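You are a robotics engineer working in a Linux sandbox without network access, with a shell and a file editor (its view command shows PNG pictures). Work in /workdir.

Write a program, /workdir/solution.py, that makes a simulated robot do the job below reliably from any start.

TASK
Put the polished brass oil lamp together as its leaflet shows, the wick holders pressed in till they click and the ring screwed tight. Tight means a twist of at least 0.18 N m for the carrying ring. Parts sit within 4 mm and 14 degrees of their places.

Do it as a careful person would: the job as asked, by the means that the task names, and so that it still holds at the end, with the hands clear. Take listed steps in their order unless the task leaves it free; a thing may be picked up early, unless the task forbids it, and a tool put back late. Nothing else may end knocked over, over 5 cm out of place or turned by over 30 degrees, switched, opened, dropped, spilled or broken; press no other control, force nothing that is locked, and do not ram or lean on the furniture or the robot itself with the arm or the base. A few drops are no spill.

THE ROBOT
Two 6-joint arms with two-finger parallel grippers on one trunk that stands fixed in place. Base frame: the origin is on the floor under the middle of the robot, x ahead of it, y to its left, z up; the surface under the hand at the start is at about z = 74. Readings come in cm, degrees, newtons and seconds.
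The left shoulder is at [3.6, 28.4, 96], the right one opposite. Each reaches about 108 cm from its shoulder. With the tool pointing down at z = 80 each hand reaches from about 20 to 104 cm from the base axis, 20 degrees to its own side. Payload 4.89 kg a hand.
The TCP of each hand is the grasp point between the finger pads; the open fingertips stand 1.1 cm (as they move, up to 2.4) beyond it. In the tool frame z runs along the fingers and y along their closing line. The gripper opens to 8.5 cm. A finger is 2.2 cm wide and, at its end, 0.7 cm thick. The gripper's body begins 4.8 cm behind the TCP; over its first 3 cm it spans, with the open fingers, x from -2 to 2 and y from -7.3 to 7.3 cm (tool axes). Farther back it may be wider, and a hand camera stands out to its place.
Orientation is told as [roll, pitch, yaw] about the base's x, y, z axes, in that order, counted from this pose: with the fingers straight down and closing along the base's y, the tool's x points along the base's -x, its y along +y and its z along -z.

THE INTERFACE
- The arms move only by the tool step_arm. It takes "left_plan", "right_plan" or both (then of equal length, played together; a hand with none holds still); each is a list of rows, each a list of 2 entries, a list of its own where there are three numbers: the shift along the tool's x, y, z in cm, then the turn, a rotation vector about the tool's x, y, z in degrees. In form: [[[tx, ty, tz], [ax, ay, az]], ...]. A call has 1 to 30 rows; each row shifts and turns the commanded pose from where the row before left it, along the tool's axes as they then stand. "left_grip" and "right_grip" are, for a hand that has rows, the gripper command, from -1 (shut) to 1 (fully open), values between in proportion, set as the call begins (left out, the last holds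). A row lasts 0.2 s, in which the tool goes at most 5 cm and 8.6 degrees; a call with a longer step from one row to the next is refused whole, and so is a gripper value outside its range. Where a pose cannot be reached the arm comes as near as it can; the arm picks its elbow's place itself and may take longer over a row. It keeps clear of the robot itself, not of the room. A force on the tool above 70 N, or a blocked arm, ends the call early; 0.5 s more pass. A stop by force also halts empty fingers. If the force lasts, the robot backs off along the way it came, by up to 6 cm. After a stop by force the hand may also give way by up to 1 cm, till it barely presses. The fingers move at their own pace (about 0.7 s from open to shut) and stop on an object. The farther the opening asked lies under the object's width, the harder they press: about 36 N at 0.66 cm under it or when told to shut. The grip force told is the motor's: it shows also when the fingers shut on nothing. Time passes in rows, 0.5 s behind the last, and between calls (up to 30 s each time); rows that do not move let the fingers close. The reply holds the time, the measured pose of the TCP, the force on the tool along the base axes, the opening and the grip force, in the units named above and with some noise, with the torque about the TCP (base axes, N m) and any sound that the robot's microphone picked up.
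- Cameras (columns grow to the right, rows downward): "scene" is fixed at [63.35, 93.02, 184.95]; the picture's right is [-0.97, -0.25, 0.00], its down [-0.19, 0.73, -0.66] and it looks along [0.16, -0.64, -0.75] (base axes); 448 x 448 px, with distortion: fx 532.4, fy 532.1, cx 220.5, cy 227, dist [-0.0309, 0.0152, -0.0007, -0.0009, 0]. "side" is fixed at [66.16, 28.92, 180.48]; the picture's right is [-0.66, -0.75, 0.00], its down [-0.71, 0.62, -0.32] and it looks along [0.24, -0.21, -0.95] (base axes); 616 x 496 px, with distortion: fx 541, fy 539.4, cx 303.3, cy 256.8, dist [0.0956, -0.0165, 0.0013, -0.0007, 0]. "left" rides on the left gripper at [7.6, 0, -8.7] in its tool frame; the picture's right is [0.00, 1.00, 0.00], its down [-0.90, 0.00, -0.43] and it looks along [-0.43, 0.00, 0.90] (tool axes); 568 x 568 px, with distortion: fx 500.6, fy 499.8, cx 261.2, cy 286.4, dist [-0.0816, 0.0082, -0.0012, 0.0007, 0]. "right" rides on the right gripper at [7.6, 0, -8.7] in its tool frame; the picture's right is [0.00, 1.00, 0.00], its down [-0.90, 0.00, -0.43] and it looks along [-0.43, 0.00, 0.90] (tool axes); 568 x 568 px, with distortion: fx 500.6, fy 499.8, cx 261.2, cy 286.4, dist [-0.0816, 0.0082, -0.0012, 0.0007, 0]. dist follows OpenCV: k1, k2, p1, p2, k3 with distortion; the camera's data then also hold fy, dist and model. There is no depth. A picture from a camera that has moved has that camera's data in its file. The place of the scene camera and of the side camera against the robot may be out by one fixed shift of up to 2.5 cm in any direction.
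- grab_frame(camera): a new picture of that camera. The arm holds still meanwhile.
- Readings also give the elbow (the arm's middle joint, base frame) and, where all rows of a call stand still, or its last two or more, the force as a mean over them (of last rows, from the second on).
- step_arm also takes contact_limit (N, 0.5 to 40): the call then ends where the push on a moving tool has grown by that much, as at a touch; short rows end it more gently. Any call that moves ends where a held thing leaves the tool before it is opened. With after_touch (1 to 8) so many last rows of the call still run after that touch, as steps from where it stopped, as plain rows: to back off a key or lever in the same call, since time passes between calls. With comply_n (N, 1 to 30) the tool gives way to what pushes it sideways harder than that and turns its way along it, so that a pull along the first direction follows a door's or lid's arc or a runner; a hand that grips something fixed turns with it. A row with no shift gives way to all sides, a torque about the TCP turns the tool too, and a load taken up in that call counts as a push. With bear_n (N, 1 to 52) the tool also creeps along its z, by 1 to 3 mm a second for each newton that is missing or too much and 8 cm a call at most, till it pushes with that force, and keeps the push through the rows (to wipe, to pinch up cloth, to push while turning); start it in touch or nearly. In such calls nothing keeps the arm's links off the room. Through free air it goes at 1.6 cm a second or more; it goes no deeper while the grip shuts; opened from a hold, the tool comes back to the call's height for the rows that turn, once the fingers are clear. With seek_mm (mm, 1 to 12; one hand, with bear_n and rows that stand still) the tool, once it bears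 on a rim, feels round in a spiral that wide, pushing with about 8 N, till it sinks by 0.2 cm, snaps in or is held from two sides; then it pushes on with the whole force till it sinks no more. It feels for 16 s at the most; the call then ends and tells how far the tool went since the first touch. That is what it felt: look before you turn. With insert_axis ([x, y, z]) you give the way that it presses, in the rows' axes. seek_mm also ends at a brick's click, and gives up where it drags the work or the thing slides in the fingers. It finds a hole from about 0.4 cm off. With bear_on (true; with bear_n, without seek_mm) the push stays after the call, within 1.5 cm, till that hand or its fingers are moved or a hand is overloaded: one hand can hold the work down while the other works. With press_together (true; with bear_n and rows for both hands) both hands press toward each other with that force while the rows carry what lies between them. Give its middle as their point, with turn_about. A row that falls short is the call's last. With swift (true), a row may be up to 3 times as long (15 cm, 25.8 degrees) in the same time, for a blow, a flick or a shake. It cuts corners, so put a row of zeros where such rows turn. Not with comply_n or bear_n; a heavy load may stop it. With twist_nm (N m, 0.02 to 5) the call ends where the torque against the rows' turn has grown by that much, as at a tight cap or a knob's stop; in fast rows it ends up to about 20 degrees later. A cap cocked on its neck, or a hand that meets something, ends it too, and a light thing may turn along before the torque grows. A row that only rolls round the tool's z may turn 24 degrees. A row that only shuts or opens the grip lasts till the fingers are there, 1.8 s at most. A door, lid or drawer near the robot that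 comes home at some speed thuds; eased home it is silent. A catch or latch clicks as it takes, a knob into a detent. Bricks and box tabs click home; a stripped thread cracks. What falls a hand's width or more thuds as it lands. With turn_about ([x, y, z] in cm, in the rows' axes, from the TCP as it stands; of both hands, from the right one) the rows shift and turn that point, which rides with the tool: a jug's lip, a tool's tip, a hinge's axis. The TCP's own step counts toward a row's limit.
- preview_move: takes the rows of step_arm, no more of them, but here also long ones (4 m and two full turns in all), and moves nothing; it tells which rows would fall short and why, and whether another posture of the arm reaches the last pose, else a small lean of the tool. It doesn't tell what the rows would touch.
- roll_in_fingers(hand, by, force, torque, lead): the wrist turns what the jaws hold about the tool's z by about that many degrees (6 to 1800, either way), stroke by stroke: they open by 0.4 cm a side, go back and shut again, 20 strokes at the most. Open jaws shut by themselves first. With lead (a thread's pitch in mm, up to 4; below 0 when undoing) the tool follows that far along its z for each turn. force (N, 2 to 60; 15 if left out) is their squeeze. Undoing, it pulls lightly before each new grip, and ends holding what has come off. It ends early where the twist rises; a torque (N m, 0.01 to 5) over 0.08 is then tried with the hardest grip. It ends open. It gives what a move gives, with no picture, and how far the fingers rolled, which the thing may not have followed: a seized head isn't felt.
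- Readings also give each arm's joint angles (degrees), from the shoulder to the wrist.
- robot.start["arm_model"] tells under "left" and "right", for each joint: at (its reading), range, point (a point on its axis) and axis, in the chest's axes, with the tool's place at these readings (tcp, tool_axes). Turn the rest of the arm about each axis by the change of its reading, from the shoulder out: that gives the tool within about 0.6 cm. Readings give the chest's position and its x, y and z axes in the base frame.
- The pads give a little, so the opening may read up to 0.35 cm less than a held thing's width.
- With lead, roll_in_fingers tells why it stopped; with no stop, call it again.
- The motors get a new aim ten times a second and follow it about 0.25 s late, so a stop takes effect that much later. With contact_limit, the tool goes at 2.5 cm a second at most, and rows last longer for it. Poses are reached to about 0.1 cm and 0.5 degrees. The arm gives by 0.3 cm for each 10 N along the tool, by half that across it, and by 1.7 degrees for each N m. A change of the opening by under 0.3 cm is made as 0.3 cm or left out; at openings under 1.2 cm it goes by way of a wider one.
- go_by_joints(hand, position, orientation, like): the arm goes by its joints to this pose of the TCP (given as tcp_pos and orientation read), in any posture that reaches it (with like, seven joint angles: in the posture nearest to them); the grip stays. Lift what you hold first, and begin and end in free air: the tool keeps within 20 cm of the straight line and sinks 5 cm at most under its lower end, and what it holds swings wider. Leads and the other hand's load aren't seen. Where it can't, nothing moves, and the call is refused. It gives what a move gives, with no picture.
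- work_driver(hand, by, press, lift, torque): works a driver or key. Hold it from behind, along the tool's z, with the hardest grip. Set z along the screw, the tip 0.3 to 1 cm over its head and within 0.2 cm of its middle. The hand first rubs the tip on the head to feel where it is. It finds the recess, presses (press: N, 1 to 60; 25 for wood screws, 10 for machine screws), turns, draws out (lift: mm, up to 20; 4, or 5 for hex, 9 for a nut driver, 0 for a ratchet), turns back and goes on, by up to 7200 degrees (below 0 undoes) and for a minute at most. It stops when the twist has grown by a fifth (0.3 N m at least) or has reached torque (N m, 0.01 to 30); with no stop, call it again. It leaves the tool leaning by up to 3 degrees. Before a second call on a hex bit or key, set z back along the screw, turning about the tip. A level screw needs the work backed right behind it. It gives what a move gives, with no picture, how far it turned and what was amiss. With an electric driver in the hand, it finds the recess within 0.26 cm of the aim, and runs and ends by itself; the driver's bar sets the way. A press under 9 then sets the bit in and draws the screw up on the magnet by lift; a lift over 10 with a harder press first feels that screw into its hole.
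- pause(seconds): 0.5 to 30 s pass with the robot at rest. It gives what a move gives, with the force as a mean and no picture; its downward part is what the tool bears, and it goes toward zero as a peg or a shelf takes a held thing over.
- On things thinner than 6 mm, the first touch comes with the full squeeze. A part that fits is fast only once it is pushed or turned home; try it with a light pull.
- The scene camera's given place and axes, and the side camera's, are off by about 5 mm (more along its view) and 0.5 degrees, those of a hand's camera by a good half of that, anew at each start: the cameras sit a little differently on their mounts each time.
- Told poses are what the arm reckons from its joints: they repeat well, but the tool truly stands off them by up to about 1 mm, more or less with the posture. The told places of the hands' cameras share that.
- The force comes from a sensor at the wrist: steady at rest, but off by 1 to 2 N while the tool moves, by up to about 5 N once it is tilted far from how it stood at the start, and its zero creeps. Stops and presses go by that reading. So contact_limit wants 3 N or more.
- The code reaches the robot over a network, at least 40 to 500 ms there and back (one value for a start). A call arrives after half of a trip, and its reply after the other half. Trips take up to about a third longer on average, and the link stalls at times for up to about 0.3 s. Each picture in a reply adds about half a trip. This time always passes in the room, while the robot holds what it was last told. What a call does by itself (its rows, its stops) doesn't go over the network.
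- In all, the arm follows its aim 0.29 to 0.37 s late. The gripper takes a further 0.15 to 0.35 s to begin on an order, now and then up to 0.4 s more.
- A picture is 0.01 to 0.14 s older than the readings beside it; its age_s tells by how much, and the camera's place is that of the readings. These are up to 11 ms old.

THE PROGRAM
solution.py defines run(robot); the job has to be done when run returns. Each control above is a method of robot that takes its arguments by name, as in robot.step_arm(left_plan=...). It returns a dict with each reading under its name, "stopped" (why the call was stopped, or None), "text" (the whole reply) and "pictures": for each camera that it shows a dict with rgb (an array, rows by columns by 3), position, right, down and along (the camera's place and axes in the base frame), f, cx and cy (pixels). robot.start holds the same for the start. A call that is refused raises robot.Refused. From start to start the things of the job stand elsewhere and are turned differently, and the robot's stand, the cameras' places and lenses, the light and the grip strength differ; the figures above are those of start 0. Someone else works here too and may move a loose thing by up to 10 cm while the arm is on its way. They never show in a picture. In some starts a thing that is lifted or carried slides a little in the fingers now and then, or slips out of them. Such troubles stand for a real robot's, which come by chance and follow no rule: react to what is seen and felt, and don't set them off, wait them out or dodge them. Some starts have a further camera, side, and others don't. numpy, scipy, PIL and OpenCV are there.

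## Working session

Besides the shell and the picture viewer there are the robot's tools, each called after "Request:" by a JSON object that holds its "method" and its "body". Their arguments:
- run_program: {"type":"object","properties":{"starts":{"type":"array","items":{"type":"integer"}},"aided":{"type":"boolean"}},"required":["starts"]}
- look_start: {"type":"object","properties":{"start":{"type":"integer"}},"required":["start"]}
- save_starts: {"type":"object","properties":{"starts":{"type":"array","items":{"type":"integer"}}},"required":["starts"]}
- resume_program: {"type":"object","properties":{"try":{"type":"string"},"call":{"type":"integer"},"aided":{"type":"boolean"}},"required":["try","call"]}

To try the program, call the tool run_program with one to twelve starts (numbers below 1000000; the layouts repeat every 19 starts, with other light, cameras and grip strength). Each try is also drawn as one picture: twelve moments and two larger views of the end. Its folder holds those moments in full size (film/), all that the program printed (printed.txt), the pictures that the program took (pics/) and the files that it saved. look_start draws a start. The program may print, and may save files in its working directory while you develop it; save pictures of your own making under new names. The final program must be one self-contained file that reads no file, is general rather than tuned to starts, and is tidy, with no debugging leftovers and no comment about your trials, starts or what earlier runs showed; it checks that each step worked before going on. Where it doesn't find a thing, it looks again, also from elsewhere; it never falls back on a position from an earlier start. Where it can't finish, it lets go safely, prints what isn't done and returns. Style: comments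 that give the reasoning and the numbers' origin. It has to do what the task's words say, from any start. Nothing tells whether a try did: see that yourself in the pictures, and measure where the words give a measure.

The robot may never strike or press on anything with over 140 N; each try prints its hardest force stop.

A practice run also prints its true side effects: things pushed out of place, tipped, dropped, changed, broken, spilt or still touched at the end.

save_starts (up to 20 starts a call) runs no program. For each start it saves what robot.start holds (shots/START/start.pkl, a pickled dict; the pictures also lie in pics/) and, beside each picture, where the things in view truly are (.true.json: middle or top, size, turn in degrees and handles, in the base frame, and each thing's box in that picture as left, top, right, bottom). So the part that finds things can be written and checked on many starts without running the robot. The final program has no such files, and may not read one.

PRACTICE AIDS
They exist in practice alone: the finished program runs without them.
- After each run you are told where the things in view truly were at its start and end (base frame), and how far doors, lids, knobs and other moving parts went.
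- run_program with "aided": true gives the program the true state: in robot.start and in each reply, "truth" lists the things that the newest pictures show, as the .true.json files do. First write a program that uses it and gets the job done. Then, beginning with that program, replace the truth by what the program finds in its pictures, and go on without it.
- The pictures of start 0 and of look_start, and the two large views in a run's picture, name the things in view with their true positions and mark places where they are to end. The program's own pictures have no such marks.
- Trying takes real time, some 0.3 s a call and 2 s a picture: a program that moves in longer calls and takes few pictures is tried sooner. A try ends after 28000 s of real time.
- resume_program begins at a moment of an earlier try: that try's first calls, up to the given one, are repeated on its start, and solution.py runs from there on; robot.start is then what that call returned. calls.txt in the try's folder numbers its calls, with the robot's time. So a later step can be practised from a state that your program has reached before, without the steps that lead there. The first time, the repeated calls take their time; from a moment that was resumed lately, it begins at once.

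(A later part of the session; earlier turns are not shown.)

View /workdir/tmp/all_side.png

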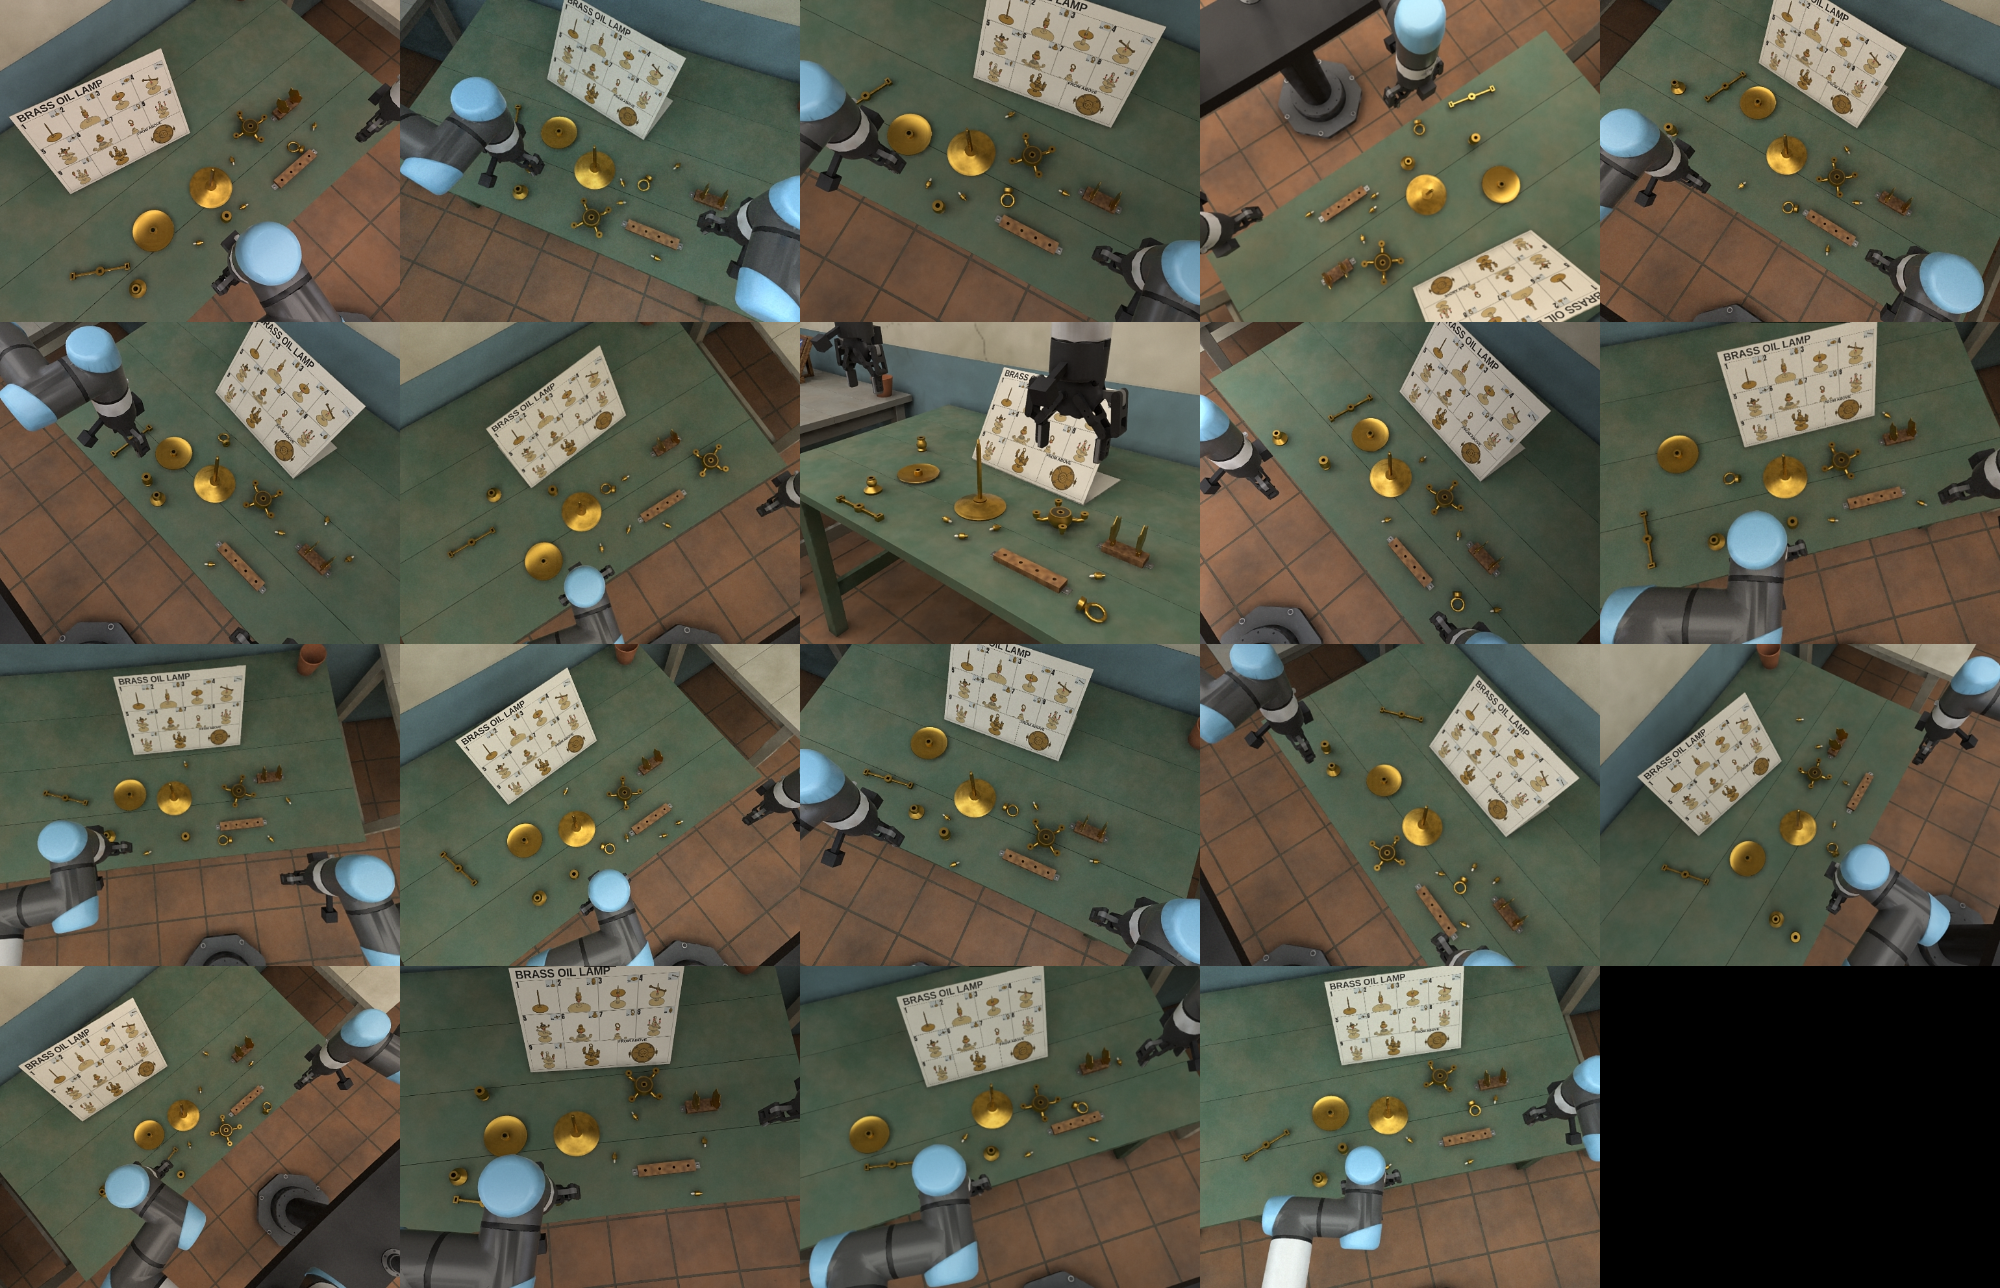

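View /workdir/tmp/all_scene.png

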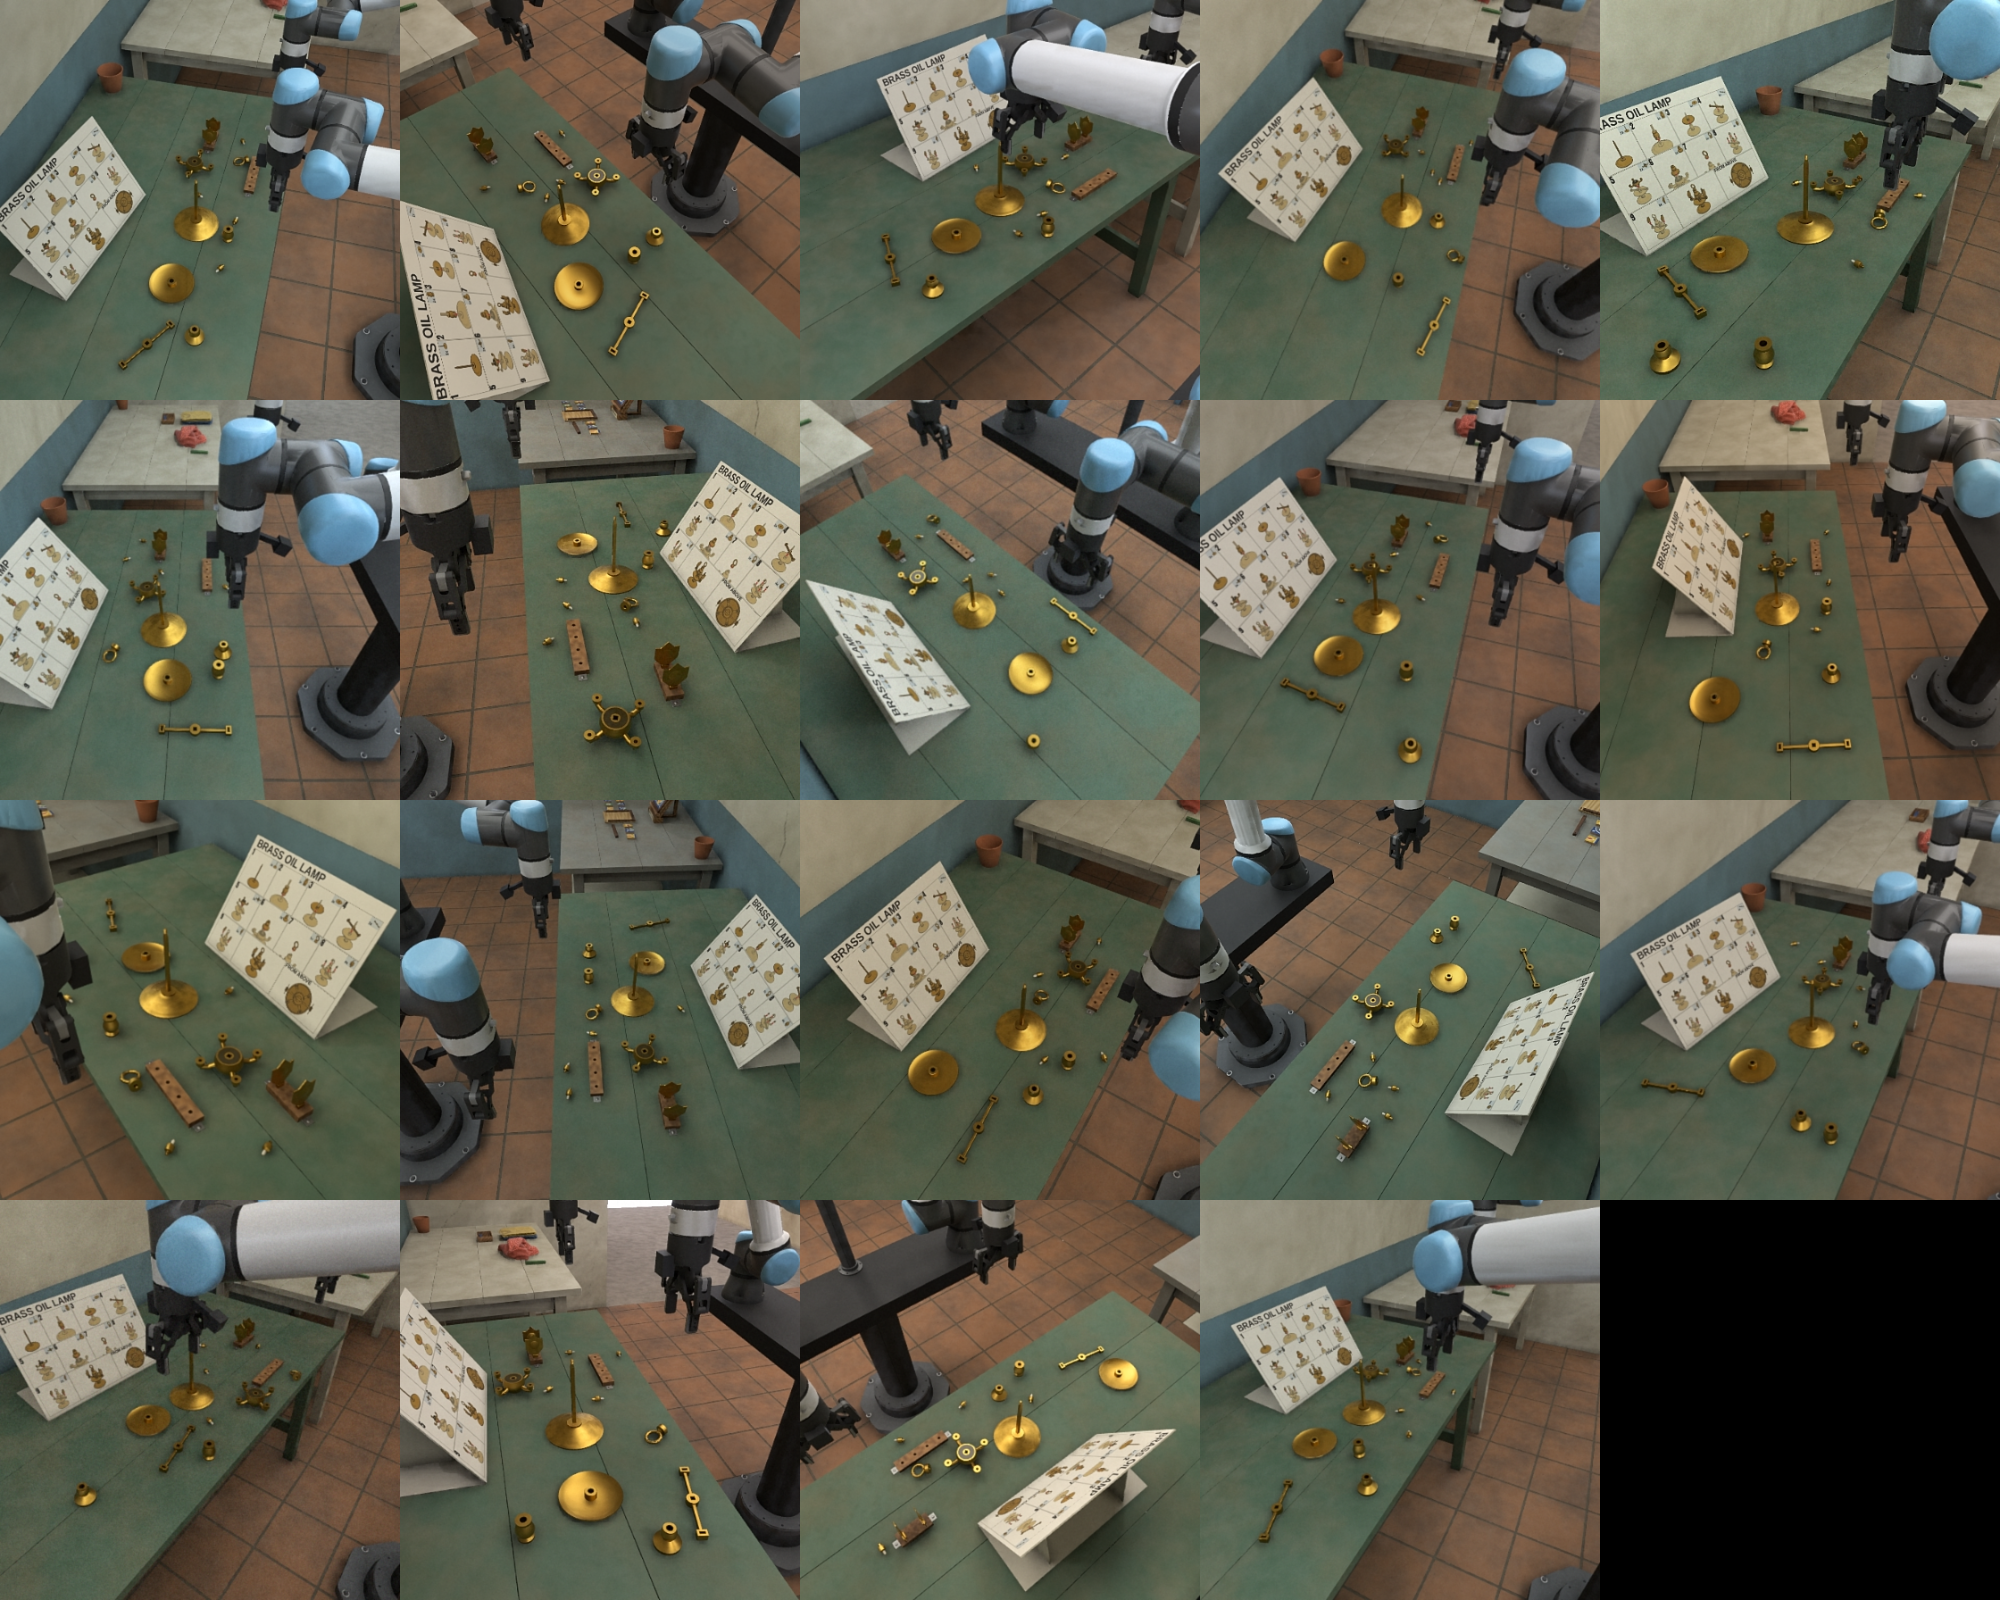

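```bash
mkdir -p /workdir/dev && cd /workdir/dev && cat > base0.py <<'EOF'
import numpy as np, cv2, pickle, time
from scipy.spatial.transform import Rotation as Rot
R0 = np.diag([-1.0, 1.0, -1.0])
def A(*v): return np.array(v, float)
def unit(v): v=np.asarray(v,float); return v/np.linalg.norm(v)
def rpy(r,p,y): return Rot.from_euler('xyz',[r,p,y],degrees=True).as_matrix()@R0
def to_rpy(R): return Rot.from_matrix(R@R0.T).as_euler('xyz',degrees=True)
def rot(axis,deg): return Rot.from_rotvec(unit(axis)*np.radians(deg)).as_matrix()
CAM_P=A(7.6,0,-8.7); CAM_R=np.array([[0,1,0],[-0.9012,0,-0.4335],[-0.4335,0,0.9012]]).T
class Bot:
    def __init__(s,robot):
        s.r=robot; s.last=robot.start; s.n=0; s.log=[]
    def pose(s,h):
        return A(*s.last[h+'_tcp_pos']), rpy(*s.last[h+'_orientation'])
    def rows(s,p,R,p1,R1,v=4.5,w=8.0):
        rv=Rot.from_matrix(R.T@R1).as_rotvec()
        n=max(1,int(np.ceil(max(np.linalg.norm(p1-p)/v,np.degrees(np.linalg.norm(rv))/w))))
        out=[]
        for i in range(n):
            Ri=R@Rot.from_rotvec(rv*i/n).as_matrix()
            out.append([(Ri.T@(p1-p)/n).tolist(),np.degrees(rv/n).tolist()])
        return out
    def step(s,h,rows,grip=None,**kw):
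        a={h+'_plan':rows}
        if grip is not None: a[h+'_grip']=grip
        s.last=s.r.step_arm(**a,**kw)
        return s.last
    def move(s,h,p1,R1=None,v=4.5,w=8.0,grip=None,**kw):
        p,R=s.pose(h)
        if R1 is None: R1=R
        rows=s.rows(p,R,A(*p1),R1,v,w)
        for i in range(0,len(rows),30):
            r=s.step(h,rows[i:i+30],grip,**kw)
            if r['stopped']: break
        p,R=s.pose(h)
        print(f"move {h} -> {np.round(p1,2)} {np.round(to_rpy(R1),1)} got {p} {s.last[h+'_orientation']} F {s.last[h+'_force']} M {s.last[h+'_moment']} open {s.last[h+'_opening']} stop {r['stopped']} J {s.last[h+'_joint angles']}")
        return r
    def grip(s,h,cm):
        r=s.step(h,[[[0,0,0],[0,0,0]]],float(np.clip(cm/8.5*2-1,-1,1)))
        print('grip',h,cm,'->',r[h+'_opening'],r[h+'_grasp_force'],r[h+'_force'])
        return r
    def shot(s,cam,name=None):
        r=s.r.grab_frame(camera=cam)
        pic=r['pictures'][cam]
        name=name or f'{s.n:03d}'; s.n+=1
        pickle.dump({'pic':pic,'read':{k:v for k,v in r.items() if k!='pictures'},'last':{k:v for k,v in s.last.items() if k!='pictures'}},open(f'v_{name}.pkl','wb'))
        return pic
    def look(s,h,target,dist,elev,azim,name=None):
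        """camera at dist from target; elev = degrees below horizontal of the view; azim = heading"""
        e,a=np.radians([elev,azim])
        along=A(np.cos(e)*np.cos(a),np.cos(e)*np.sin(a),-np.sin(e))
        right=A(-np.sin(a),np.cos(a),0)
        down=np.cross(along,right)
        Rc=np.array([right,down,along]).T
        R=Rc@CAM_R.T
        R=Rot.from_matrix(R).as_matrix()
        p=A(*target)-along*dist-R@CAM_P
        s.move(h,p,R)
        return s.shot(h,name)
EOF
cat > e1.py <<'EOF'
def run(robot):
    b=Bot(robot)
    print([m for m in dir(robot) if not m.startswith('_')])
    b.move('left',[64,18,112])
    r=b.step('left',[[[0,0,0],[0,0,0]]])
    print(r['text']); print(list(r), list(r['pictures']))
    b.look('left',[108,10,86],45,40,0,'leaf')
    print(robot.grab_frame(camera='left')['text'])
    b.look('left',[108,20,90],30,35,0,'leaf1')
    b.look('left',[108,5,90],30,35,0,'leaf2')
EOF
cat base0.py e1.py > ../solution.py
```

```text
(no output)
```

Request:
{"method": "run_program", "body": {"starts": [0], "aided": true}}

```text
start 0: the program ran to its end; ended at 9 s after 9 calls; force stops 0; side effects: none; picture: runs/002_start0/film.png
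truly, at the start (base frame, cm): baluster middle [75.8, 8.1, 76.3], turned -89.0 degrees; drip pan middle [87.3, 26.9, 74.9], turned 92.0 degrees; shade bracket middle [88.2, 45.2, 74.7], turned 58.0 degrees; oil font middle [92.2, -17.6, 75.8], turned -51.0 degrees; font lid middle [77.5, 40.2, 76.1], turned 122.0 degrees; lamp shade middle [90.0, -29.2, 78.6], turned -90.0 degrees; lamp shade middle [90.0, -34.8, 78.6], turned -90.0 degrees; wick holder middle [75.7, 19.2, 74.7], turned 57.0 degrees; wick holder middle [79.1, -34.2, 74.7], turned 119.0 degrees; wick holder middle [74.7, 1.5, 74.7], turned -101.0 degrees; wick holder middle [87.9, -6.0, 74.7], turned 154.0 degrees; carrying ring middle [78.0, -24.2, 74.9], turned 113.0 degrees; lamp foot middle [86.0, 5.0, 83.5], turned -90.0 degrees
truly, at the end (base frame, cm): baluster middle [75.8, 8.1, 76.3], turned -89.0 degrees; drip pan middle [87.3, 26.9, 74.9], turned 92.0 degrees; shade bracket middle [88.2, 45.2, 74.7], turned 58.0 degrees; oil font middle [92.2, -17.6, 75.8], turned -51.0 degrees; font lid middle [77.5, 40.2, 76.1], turned 122.0 degrees; lamp shade middle [90.0, -29.2, 78.6], turned -90.0 degrees; lamp shade middle [90.0, -34.8, 78.6], turned -90.0 degrees; wick holder middle [75.7, 19.2, 74.7], turned 57.0 degrees; wick holder middle [79.1, -34.2, 74.7], turned 119.0 degrees; wick holder middle [74.7, 1.5, 74.7], turned -101.0 degrees; wick holder middle [87.9, -6.0, 74.7], turned 154.0 degrees; carrying ring middle [78.0, -24.2, 74.9], turned 113.0 degrees; lamp foot middle [86.0, 5.0, 83.5], turned -90.0 degrees; oil lamp leaflet middle [117.9, 16.3, 87.3], turned -102.0 degrees
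['Refused', 'start']
move left -> [ 64  18 112] [-0.1 -0.1 -0. ] got [ 63.98  18.04 112.02] [-0.1, -0.1, 0.0] F [-0.4, 0.2, -0.4] M [-0.04, -0.06, 0.0] open 8.53 stop None J [10.1, 16.5, 0.0, 74.3, 90.9, 89.9, 10.0]
time: 2.7
left_tcp_pos: [63.98, 18.04, 112.01]
left_orientation: [-0.1, -0.1, 0.0]
left_force: [-0.4, 0.3, -0.2]
left_mean force: [-0.34, 0.35, -0.29]
left_moment: [-0.05, -0.06, -0.01]
left_opening: 8.53
left_grasp_force: 0.1
left_joint angles: [10.1, 16.5, 0.0, 74.3, 90.9, 89.9, 10.0]
left_elbow: [17.7, 39.2, 136.82]
right_tcp_pos: [66.69, -30.71, 99.1]
right_orientation: [0.0, -0.1, 0.0]
right_force: [-0.1, -0.1, -0.2]
right_mean force: [0.02, 0.08, -0.15]
right_moment: [0.02, -0.02, 0.01]
right_opening: 8.53
right_grasp_force: 0.1
right_joint angles: [-2.0, 18.2, 0.0, 91.3, 109.6, 90.0, -2.0]
right_elbow: [19.3, -41.81, 136.39]
left joints allow a turn about the tool's z of: [180.0, -160.0]
chest position: [-0.01, -0.0, 96.0]
chest axes: [[1.0, 0.0, 0.0], [0.0, 1.0, 0.0], [0.0, 0.0, 1.0]]
['stopped', 'text', 'time', 'left_tcp_pos', 'left_orientation', 'left_force', 'left_mean force', 'left_moment', 'left_opening', 'left_grasp_force', 'left_joint angles', 'left_elbow', 'right_tcp_pos', 'right_orientation', 'right_force', 'right_mean force', 'right_moment', 'right_opening', 'right_grasp_force', 'right_joint angles', 'right_elbow', "left joints allow a turn about the tool's z of", 'chest position', 'chest axes', 'truth', 'pictures'] []
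move left -> [ 84.04  10.   110.13] [  0.  -24.3   0. ] got [ 83.99   9.96 110.13] [0.2, -24.1, 0.0] F [-0.3, 0.9, -0.7] M [-0.19, -0.09, -0.03] open 8.53 stop None J [15.0, 37.3, 0.0, 55.0, 115.6, 96.3, 13.8]
taken
move left -> [ 94.31  20.   103.34] [  0.  -29.3   0. ] got [ 94.44  19.98 103.38] [-0.1, -29.3, -0.1] F [-1.0, 1.1, -0.5] M [-0.21, -0.21, -0.06] open 8.53 stop None J [6.3, 46.8, 0.0, 51.3, 127.3, 93.0, 5.4]
move left -> [ 94.31   5.   103.34] [  0.  -29.3   0. ] got [ 94.23   4.89 103.33] [0.1, -29.4, -0.1] F [-0.4, 1.0, -0.4] M [-0.2, -0.1, -0.05] open 8.53 stop None J [16.8, 57.5, 0.0, 31.3, 117.1, 98.2, 14.7]
```

```bash
cd /workdir; ls -R runs/002_start0 | head -50; cat runs/002_start0/calls.txt
```

```text
runs/002_start0:
calls.txt
film
film.png
pics
printed.txt
solution.py
v_leaf.pkl
v_leaf1.pkl
v_leaf2.pkl

runs/002_start0/film:
00_0s.png
01_0s.png
02_0s.png
03_7s.png
04_7s.png
05_7s.png
06_7s.png
07_7s.png
08_7s.png
09_9s.png
10_9s.png
11_9s.png

runs/002_start0/pics:
000_left.json
000_left.png
000_right.json
000_right.png
000_scene.json
000_scene.png
000_side.json
000_side.png
004_left.json
004_left.png
005_left.json
005_left.png
008_left.json
008_left.png
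010_left.json
010_left.png
1 1.7 s step_arm
2 2.7 s step_arm
3 4.5 s step_arm
4 4.7 s grab_frame
5 4.9 s grab_frame
6 6.6 s step_arm
7 6.7 s grab_frame
8 8.4 s step_arm
9 8.6 s grab_frame
```

View /workdir/runs/002_start0/pics/004_left.png

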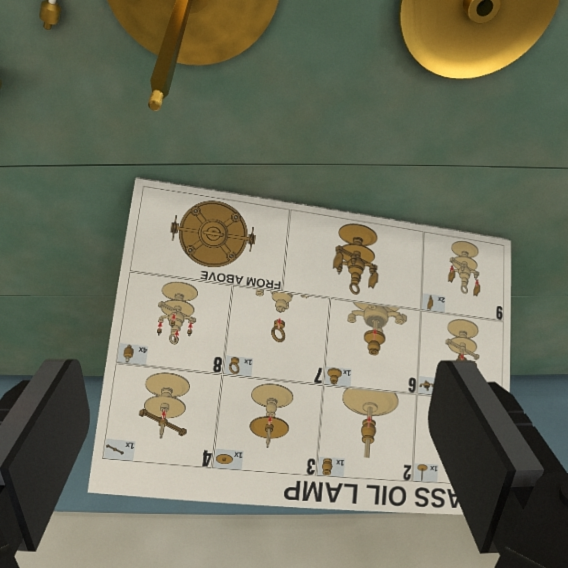

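View /workdir/runs/002_start0/pics/008_left.png

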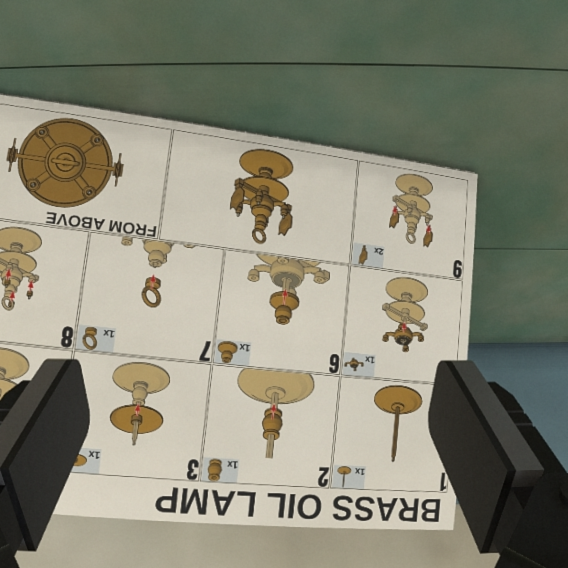

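```bash
cd /workdir/dev && cat > e1.py <<'EOF'
def run(robot):
    b=Bot(robot)
    b.move('left',[64,18,115])
    b.move('left',[85,18,112],rpy(0,-30,-12))
    c=A(117.9,16.3,87.3)
    n=unit([-np.cos(np.radians(12))*0.8,np.sin(np.radians(12))*0.8,0.6])
    u=unit([np.sin(np.radians(12)),np.cos(np.radians(12)),0])  # leaflet left
    up=np.cross(u,n); up*=np.sign(up[2])
    k=0
    for vv in (4,-8):
        for uu in ((12,0,-12) if vv>0 else (-12,0,12)):
            b.look('left',c+u*uu+up*(vv+1)-A(2,0,0),22,40,-12,f'leaf{k}'); k+=1
EOF
cat base0.py e1.py > ../solution.py
```

```text
(no output)
```

Request:
{"method": "run_program", "body": {"starts": [0], "aided": true}}

```text
start 0: the program ran to its end; ended at 12 s after 14 calls; force stops 0; side effects: none; picture: runs/003_start0/film.png
truly, at the start (base frame, cm): baluster middle [75.8, 8.1, 76.3], turned -89.0 degrees; drip pan middle [87.3, 26.9, 74.9], turned 92.0 degrees; shade bracket middle [88.2, 45.2, 74.7], turned 58.0 degrees; oil font middle [92.2, -17.6, 75.8], turned -51.0 degrees; font lid middle [77.5, 40.2, 76.1], turned 122.0 degrees; lamp shade middle [90.0, -29.2, 78.6], turned -90.0 degrees; lamp shade middle [90.0, -34.8, 78.6], turned -90.0 degrees; wick holder middle [75.7, 19.2, 74.7], turned 57.0 degrees; wick holder middle [79.1, -34.2, 74.7], turned 119.0 degrees; wick holder middle [74.7, 1.5, 74.7], turned -101.0 degrees; wick holder middle [87.9, -6.0, 74.7], turned 154.0 degrees; carrying ring middle [78.0, -24.2, 74.9], turned 113.0 degrees; lamp foot middle [86.0, 5.0, 83.5], turned -90.0 degrees
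truly, at the end (base frame, cm): baluster middle [75.8, 8.1, 76.3], turned -89.0 degrees; drip pan middle [87.3, 26.9, 74.9], turned 92.0 degrees; shade bracket middle [88.2, 45.2, 74.7], turned 58.0 degrees; oil font middle [92.2, -17.6, 75.8], turned -51.0 degrees; font lid middle [77.5, 40.2, 76.1], turned 122.0 degrees; lamp shade middle [90.0, -29.2, 78.6], turned -90.0 degrees; lamp shade middle [90.0, -34.8, 78.6], turned -90.0 degrees; wick holder middle [75.7, 19.2, 74.7], turned 57.0 degrees; wick holder middle [79.1, -34.2, 74.7], turned 119.0 degrees; wick holder middle [74.7, 1.5, 74.7], turned -101.0 degrees; wick holder middle [87.9, -6.0, 74.7], turned 154.0 degrees; carrying ring middle [78.0, -24.2, 74.9], turned 113.0 degrees; oil lamp leaflet middle [117.9, 16.3, 87.3], turned -102.0 degrees; lamp foot middle [86.0, 5.0, 83.5], turned -90.0 degrees
move left -> [ 64  18 115] [-0.1 -0.1 -0. ] got [ 63.99  18.07 115.02] [-0.1, -0.1, 0.0] F [-0.6, 0.2, -0.5] M [-0.03, -0.1, -0.01] open 8.53 stop None J [10.1, 16.6, 0.0, 69.8, 86.5, 89.9, 10.0]
move left -> [ 85  18 112] [  0. -30. -12.] got [ 84.94  17.93 111.98] [0.0, -29.7, -12.1] F [-0.3, 0.7, -0.6] M [-0.18, -0.12, 0.0] open 8.53 stop None J [6.8, 30.7, 0.0, 65.9, 126.1, 87.4, -4.6]
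move left -> [115.12  28.73 100.64] [ -0.  -24.3 -12. ] got [102.71  24.4  105.25] [0.2, -27.3, -12.3] F [-0.2, 0.7, 0.3] M [-0.18, -0.04, -0.01] open 8.53 stop None J [1.3, 68.1, 0.0, 6.5, 101.5, 85.1, -9.8]
move left -> [112.63  17.   100.64] [ -0.  -24.3 -12. ] got [102.86  24.35 105.17] [0.2, -27.4, -12.3] F [-0.3, 0.9, 0.4] M [-0.18, -0.05, -0.01] open 8.53 stop None J [1.3, 69.5, 0.0, 3.9, 100.3, 85.2, -9.8]
move left -> [110.13   5.26 100.64] [ -0.  -24.3 -12. ] got [102.82  23.91 105.06] [0.2, -27.3, -12.3] F [-0.1, 0.1, 1.0] M [-0.07, 0.02, 0.03] open 8.53 stop None J [1.6, 70.4, 0.0, 2.1, 99.5, 85.3, -9.5]
move left -> [103.09   6.75  91.04] [ -0.  -24.3 -12. ] got [102.75  18.02 100.03] [0.0, -26.9, -11.7] F [0.0, 1.0, -0.1] M [-0.2, -0.04, -0.02] open 8.53 stop None J [5.5, 71.9, 0.0, 6.4, 105.1, 87.2, -5.5]
move left -> [105.59  18.49  91.04] [ -0.  -24.3 -12. ] got [103.16  18.19  98.03] [-0.3, -26.4, -11.6] F [-0.3, -0.2, 0.2] M [-0.03, -0.08, 0.05] open 8.53 stop None J [5.3, 73.3, 0.0, 6.3, 105.9, 86.9, -5.6]
move left -> [108.08  30.23  91.04] [ -0.  -24.3 -12. ] got [104.22  21.22  96.28] [0.2, -26.2, -12.3] F [0.0, 0.3, 0.1] M [-0.11, -0.04, 0.02] open 8.53 stop None J [3.4, 74.9, 0.0, 5.5, 106.4, 86.2, -8.0]
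```

```bash
cd /workdir/dev && cat > kin0.py <<'EOF'
import pickle, numpy as np
from base0 import *
for s in (0,5,14):
  d=pickle.load(open(f'../shots/{s}/start.pkl','rb'))
  for h in ('left','right'):
    m=d['arm_model'][h]
    # zero configuration
    pts=[A(*p) for p in m['point']]; ax=[A(*a) for a in m['axis']]
    T=np.eye(4); 
    def screw(i,deg):
        M=np.eye(4)
        if np.linalg.norm(ax[i])<.5: return M
        M[:3,:3]=rot(ax[i],deg); M[:3,3]=pts[i]-M[:3,:3]@pts[i]; return M
    q=[0,0,0,0,0,0,0]
    print(s,h)
    for i in range(7):
        print('  ',i,np.round(T[:3,:3]@pts[i]+T[:3,3],2),np.round(T[:3,:3]@ax[i],3))
        T=T@screw(i,q[i]-m['at'][i])
    print('  tcp',np.round(T[:3,:3]@A(*m['tcp'])+T[:3,3],2)); print(np.round((T[:3,:3]@np.array(m['tool_axes']).T).T,3).tolist())
EOF
python3 kin0.py
```

```text
0 left
   0 [ 6. 42.  0.] [ 0.  0. -1.]
   1 [ 6.   28.19  0.  ] [0. 1. 0.]
   2 [ 6.   28.19  0.  ] [0. 0. 0.]
   3 [ 6.  41.3 42.5] [ 0.  1. -0.]
   4 [ 6.  41.3 81.7] [-0. -1. -0.]
   5 [ 6.  28.6 81.7] [ 1. -0. -0.]
   6 [16.   18.59 81.69] [ 0.  1. -0.]
  tcp [16.    4.39 81.69]
[[-1.0, 0.0, 0.0], [-0.0, -0.0, -1.0], [-0.0, -1.0, 0.0]]
0 right
   0 [  6. -42.   0.] [0. 0. 1.]
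   1 [  6.  -28.2   0. ] [0. 1. 0.]
   2 [  6.  -28.2   0. ] [0. 0. 0.]
   3 [  6.  -41.3  42.5] [0. 1. 0.]
   4 [  5.99 -41.3   81.71] [-0. -1.  0.]
   5 [  5.99 -28.59  81.71] [-1.  0. -0.]
   6 [ 15.99 -18.6   81.71] [0. 1. 0.]
  tcp [15.99 -4.39 81.7 ]
[[-1.0, 0.0, -0.0], [-0.0, -0.0, 1.0], [0.0, 1.0, 0.0]]
5 left
   0 [ 6. 42.  0.] [ 0.  0. -1.]
   1 [ 6.   28.19  0.  ] [-0.  1.  0.]
   2 [ 6.   28.19  0.  ] [0. 0. 0.]
   3 [ 6.01 41.3  42.5 ] [-0.  1. -0.]
   4 [ 6.01 41.3  81.7 ] [ 0. -1. -0.]
   5 [ 6.01 28.6  81.7 ] [ 1.  0. -0.]
   6 [16.  18.6 81.7] [-0.  1. -0.]
  tcp [16.01  4.39 81.71]
[[-1.0, -0.0, -0.0], [0.0, -0.0, -1.0], [0.0, -1.0, 0.0]]
5 right
   0 [  6. -42.   0.] [0. 0. 1.]
   1 [  6.  -28.2   0. ] [0. 1. 0.]
   2 [  6.  -28.2   0. ] [0. 0. 0.]
   3 [  6.01 -41.3   42.5 ] [0. 1. 0.]
   4 [  6.   -41.3   81.69] [-0. -1. -0.]
   5 [  6.01 -28.6   81.69] [-1.  0.  0.]
   6 [ 16.01 -18.59  81.69] [ 0.  1. -0.]
  tcp [16.01 -4.39 81.69]
[[-1.0, 0.0, 0.0], [0.0, 0.0, 1.0], [0.0, 1.0, -0.0]]
14 left
   0 [ 6. 42.  0.] [ 0.  0. -1.]
   1 [ 6.  28.2  0. ] [-0.  1.  0.]
   2 [ 6.  28.2  0. ] [0. 0. 0.]
   3 [ 6.  41.3 42.5] [-0.  1. -0.]
   4 [ 6.   41.3  81.71] [ 0. -1.  0.]
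   5 [ 6.   28.6  81.71] [ 1.  0. -0.]
   6 [16.   18.61 81.71] [0. 1. 0.]
  tcp [16.    4.4  81.71]
[[-1.0, 0.0, -0.0], [0.0, 0.0, -1.0], [-0.0, -1.0, -0.0]]
14 right
   0 [  6. -42.   0.] [0. 0. 1.]
   1 [  6.  -28.2   0. ] [0. 1. 0.]
   2 [  6.  -28.2   0. ] [0. 0. 0.]
   3 [  6.  -41.3  42.5] [0. 1. 0.]
   4 [  6.   -41.29  81.71] [-0. -1.  0.]
   5 [  6.   -28.6   81.71] [-1.  0. -0.]
   6 [ 16.   -18.6   81.71] [0. 1. 0.]
  tcp [16.01 -4.4  81.71]
[[-1.0, 0.0, -0.0], [-0.0, -0.0, 1.0], [0.0, 1.0, 0.0]]
```

View /workdir/runs/003_start0/film.png

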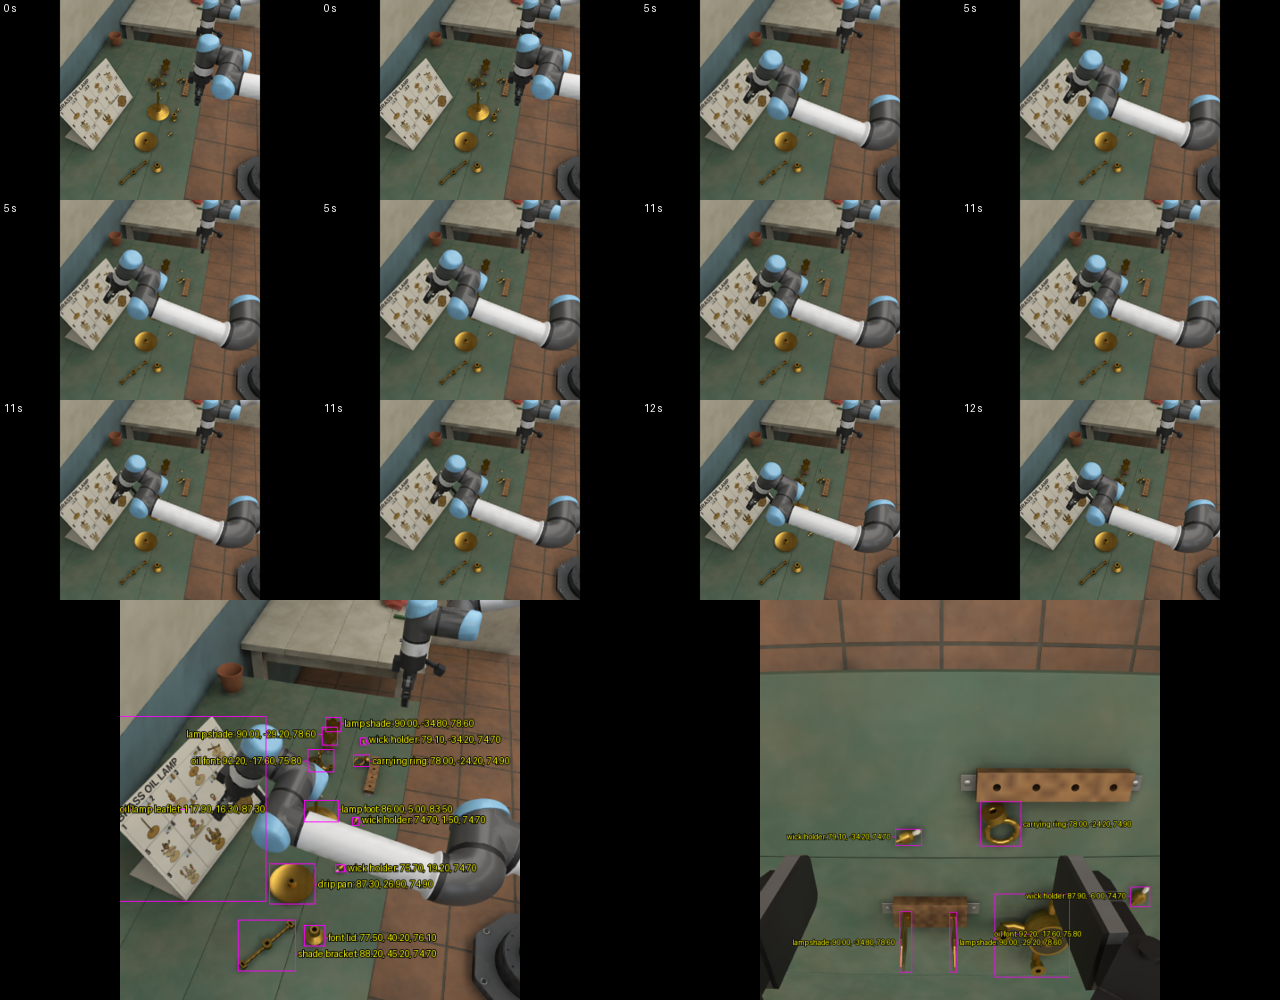

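```bash
cd /workdir/dev && cat >> base0.py <<'EOF'
X,Y,Z=np.eye(3)
def ik(h,p,R,flip=1):
    sg=1 if h=='left' else -1
    W=np.asarray(p,float)-24.2*R[:,2]-A(6,42*sg,96)
    r=np.hypot(W[0],W[1])
    phi=np.arctan2(W[1],W[0])+sg*np.arcsin(13.4/r)
    Rb=rot(Z,np.degrees(phi)); Wl=Rb.T@W; z=Rb.T@R[:,2]
    q5=flip*np.arccos(np.clip(-sg*z[1],-1,1))
    psi=np.arctan2(-z[0]*flip,-z[2]*flip)
    a,bz=Wl[0]-10*np.cos(psi),Wl[2]+10*np.sin(psi)
    d=np.hypot(a,bz)
    c=(d*d-42.5**2-39.2**2)/(2*42.5*39.2)
    q3=np.arccos(np.clip(c,-1,1))
    q1=np.arctan2(a,bz)-np.arctan2(39.2*np.sin(q3),42.5+39.2*np.cos(q3))
    q4=(np.degrees(q1+q3-psi)+66)%360-66
    Rz0=np.array([[-1,0,0],[0,0,-sg],[0,-sg,0]]).T
    M=(Rb@rot(Y,np.degrees(psi))@rot(X,sg*np.degrees(q5))).T@R@Rz0.T
    q6=np.degrees(np.arctan2(M[0,2],M[0,0]))
    return A(-sg*np.degrees(phi),np.degrees(q1),0,np.degrees(q3),q4,np.degrees(q5),q6), 81.7-d, bz+96
EOF
python3 -c "
from base0 import *
np.set_printoptions(precision=1,suppress=True)
print(ik('left',[84.94,17.93,111.98],rpy(0,-29.7,-12.1)),[6.8, 30.7, 0.0, 65.9, 126.1, 87.4, -4.6])
print(ik('right',[66.69,-30.71,99.1],rpy(0,-0.1,0)),[-2.0, 18.2, 0.0, 91.3, 109.6, 90.0, -2.0])
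for h in ('left','right'):
  for f in ([86,5],[81,5],[86,15],[81,20]):
    print(h,f,[round(ik(h,f+[z],rpy(0,-t,0))[1],1) for z,t in ((80,0),(90,0),(98,0),(80,20),(98,20),(80,35),(98,35),(80,45),(98,45))])
"
cat > e1.py <<'EOF'
def run(robot):
    b=Bot(robot)
    b.move('left',[64,18,115])
    b.move('left',[85,22,112],rpy(0,-45,-12))
    c=A(117.9,16.3,87.3)
    n=unit([-np.cos(np.radians(12))*0.8,np.sin(np.radians(12))*0.8,0.6])
    u=unit([np.sin(np.radians(12)),np.cos(np.radians(12)),0])  # leaflet left
    for k,(t,d) in enumerate([([113,29,93],22),([110,17,93],22),([106,6,91],20),([102,7,86],18),([105,18,86],16)]):
        b.look('left',t,d,25,-12,f'leaf{k}')
EOF
python3 - <<'EOF'
from base0 import *
import json
# triangulate the leaflet's corners from run 2
def ray(f,uv):
    c=json.load(open(f)); K=np.array([[c['f'],0,c['cx']],[0,c['fy'],c['cy']],[0,0,1]])
    x,y=cv2.undistortPoints(np.array([[uv]],float),K,np.array(c['dist']))[0,0]
    return A(*c['position']),unit(x*A(*c['right'])+y*A(*c['down'])+A(*c['along']))
def tri(rs):
    M=sum(np.eye(3)-np.outer(d,d) for o,d in rs); v=sum((np.eye(3)-np.outer(d,d))@o for o,d in rs); return np.linalg.solve(M,v)
a='../runs/002_start0/pics/004_left.json';b='../runs/002_start0/pics/008_left.json'
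for p,q in (((511,241),(478,174)),((213,232),(65,160)),((357,235),(265,163)),((267,425),(137,418))):
    print(tri([ray(a,p),ray(b,q)]))
EOF
```

```text
(array([  6.8,  30.7,   0. ,  65.9, 126.2,  87.4,  -4.6]), np.float64(13.132582521939483), np.float64(128.06207287592633)) [6.8, 30.7, 0.0, 65.9, 126.1, 87.4, -4.6]
(array([ -2. ,  18.2,   0. ,  91.3, 109.6,  90. ,  -2. ]), np.float64(24.550564300037067), np.float64(123.28252049272555)) [-2.0, 18.2, 0.0, 91.3, 109.6, 90.0, -2.0]
left [86, 5] [np.float64(4.1), np.float64(2.5), np.float64(0.3), np.float64(11.5), np.float64(8.4), np.float64(15.4), np.float64(13.5), np.float64(17.0), np.float64(16.1)]
left [81, 5] [np.float64(8.7), np.float64(6.9), np.float64(4.6), np.float64(16.0), np.float64(12.6), np.float64(19.9), np.float64(17.8), np.float64(21.4), np.float64(20.4)]
left [86, 15] [np.float64(7.9), np.float64(6.1), np.float64(3.8), np.float64(15.6), np.float64(12.3), np.float64(19.8), np.float64(17.7), np.float64(21.4), np.float64(20.5)]
left [81, 20] [np.float64(14.2), np.float64(12.3), np.float64(9.8), np.float64(22.0), np.float64(18.4), np.float64(26.3), np.float64(24.1), np.float64(28.0), np.float64(27.0)]
right [86, 5] [np.float64(-0.5), np.float64(-2.1), np.float64(-4.2), np.float64(6.4), np.float64(3.5), np.float64(10.1), np.float64(8.3), np.float64(11.6), np.float64(10.7)]
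right [81, 5] [np.float64(3.8), np.float64(2.1), np.float64(-0.1), np.float64(10.6), np.float64(7.5), np.float64(14.3), np.float64(12.3), np.float64(15.6), np.float64(14.7)]
right [86, 15] [np.float64(-6.0), np.float64(-7.5), np.float64(-9.5), np.float64(0.5), np.float64(-2.3), np.float64(4.0), np.float64(2.3), np.float64(5.4), np.float64(4.5)]
right [81, 20] [np.float64(-5.1), np.float64(-6.6), np.float64(-8.6), np.float64(1.1), np.float64(-1.7), np.float64(4.4), np.float64(2.6), np.float64(5.6), np.float64(4.7)]
[112.58470072  38.55134645  75.0554983 ]
[108.21959808   5.27097663  78.30734894]
[110.07966551  20.24457939  76.75357549]
[119.39715264  10.65604434  93.94568415]
```

```bash
cd /workdir/dev && cat > e1.py <<'EOF'
def run(robot):
    b=Bot(robot)
    b.move('left',[64,18,115])
    b.move('left',[85,30,108],rpy(0,-40,-12))
    b.grip('left',8.5)
    for k,(t,d,e) in enumerate([([111.5,32,79],24,35),([110,20.2,78.5],20,35),([108.2,5.3,79],20,35),([112,2,86],20,25),([114,13,86],20,25),([116,28,86],22,25),([119,8,94],25,20)]):
        b.look('left',t,d,e,-12,f'leaf{k}')
    b.move('left',[85,30,108],rpy(0,-30,-12))
    b.look('left',[86,5,92],17,35,0,'rod1')
    b.look('left',[86,5,92],17,55,-20,'rod2')
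    b.move('left',[70,15,100],rpy(0,0,0))
    b.look('left',[75.8,8.1,76.3],17,60,0,'bal')
    b.look('left',[75.7,19.2,74.7],15,60,-30,'wick')
    b.look('left',[87.3,26.9,74.9],20,45,0,'pan')
    b.look('left',[77.5,40.2,76.1],17,45,0,'lid')
    b.look('left',[88.2,45.2,74.7],20,60,-30,'bracket')
    b.move('left',[60,40,105],rpy(0,0,0))
    b.look('right',[78,-24.2,74.9],17,60,20,'ring')
    b.look('right',[92.2,-17.6,75.8],20,55,20,'font')
    b.move('right',[80,-35,95],rpy(0,0,0))
    b.look('right',[90,-32,78.6],22,40,50,'shade')
EOF
cat base0.py e1.py > ../solution.py
cat > mont.py <<'EOF'
import sys,pickle,cv2,numpy as np,glob
# usage: mont.py rundir out cols scale name[:x0,y0,x1,y1] ...
d,out,cols,sc=sys.argv[1],sys.argv[2],int(sys.argv[3]),float(sys.argv[4])
d=glob.glob(f'/workdir/runs/{d}*')[0]
ims=[]
for n in sys.argv[5:]:
    n,*c=n.split(':')
    if n[0].isdigit() and '_' in n: im=cv2.imread(f'{d}/pics/{n}.png')
    else: im=pickle.load(open(f'{d}/v_{n}.pkl','rb'))['pic']['rgb'][:,:,::-1]
    if c:
        x0,y0,x1,y1=map(int,c[0].split(',')); im=im[y0:y1,x0:x1]
    im=cv2.resize(np.ascontiguousarray(im[::-1,::-1]),None,fx=sc,fy=sc,interpolation=cv2.INTER_CUBIC)
    cv2.putText(im,n,(4,16),0,.55,(255,255,255),1); ims.append(im)
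H=max(i.shape[0] for i in ims);W=max(i.shape[1] for i in ims)
ims=[cv2.copyMakeBorder(i,0,H-i.shape[0],0,W-i.shape[1],0) for i in ims]
while len(ims)%cols: ims.append(ims[0]*0)
cv2.imwrite(f'/workdir/tmp/{out}.png',np.vstack([np.hstack(ims[i:i+cols]) for i in range(0,len(ims),cols)]))
EOF
```

```text
(no output)
```

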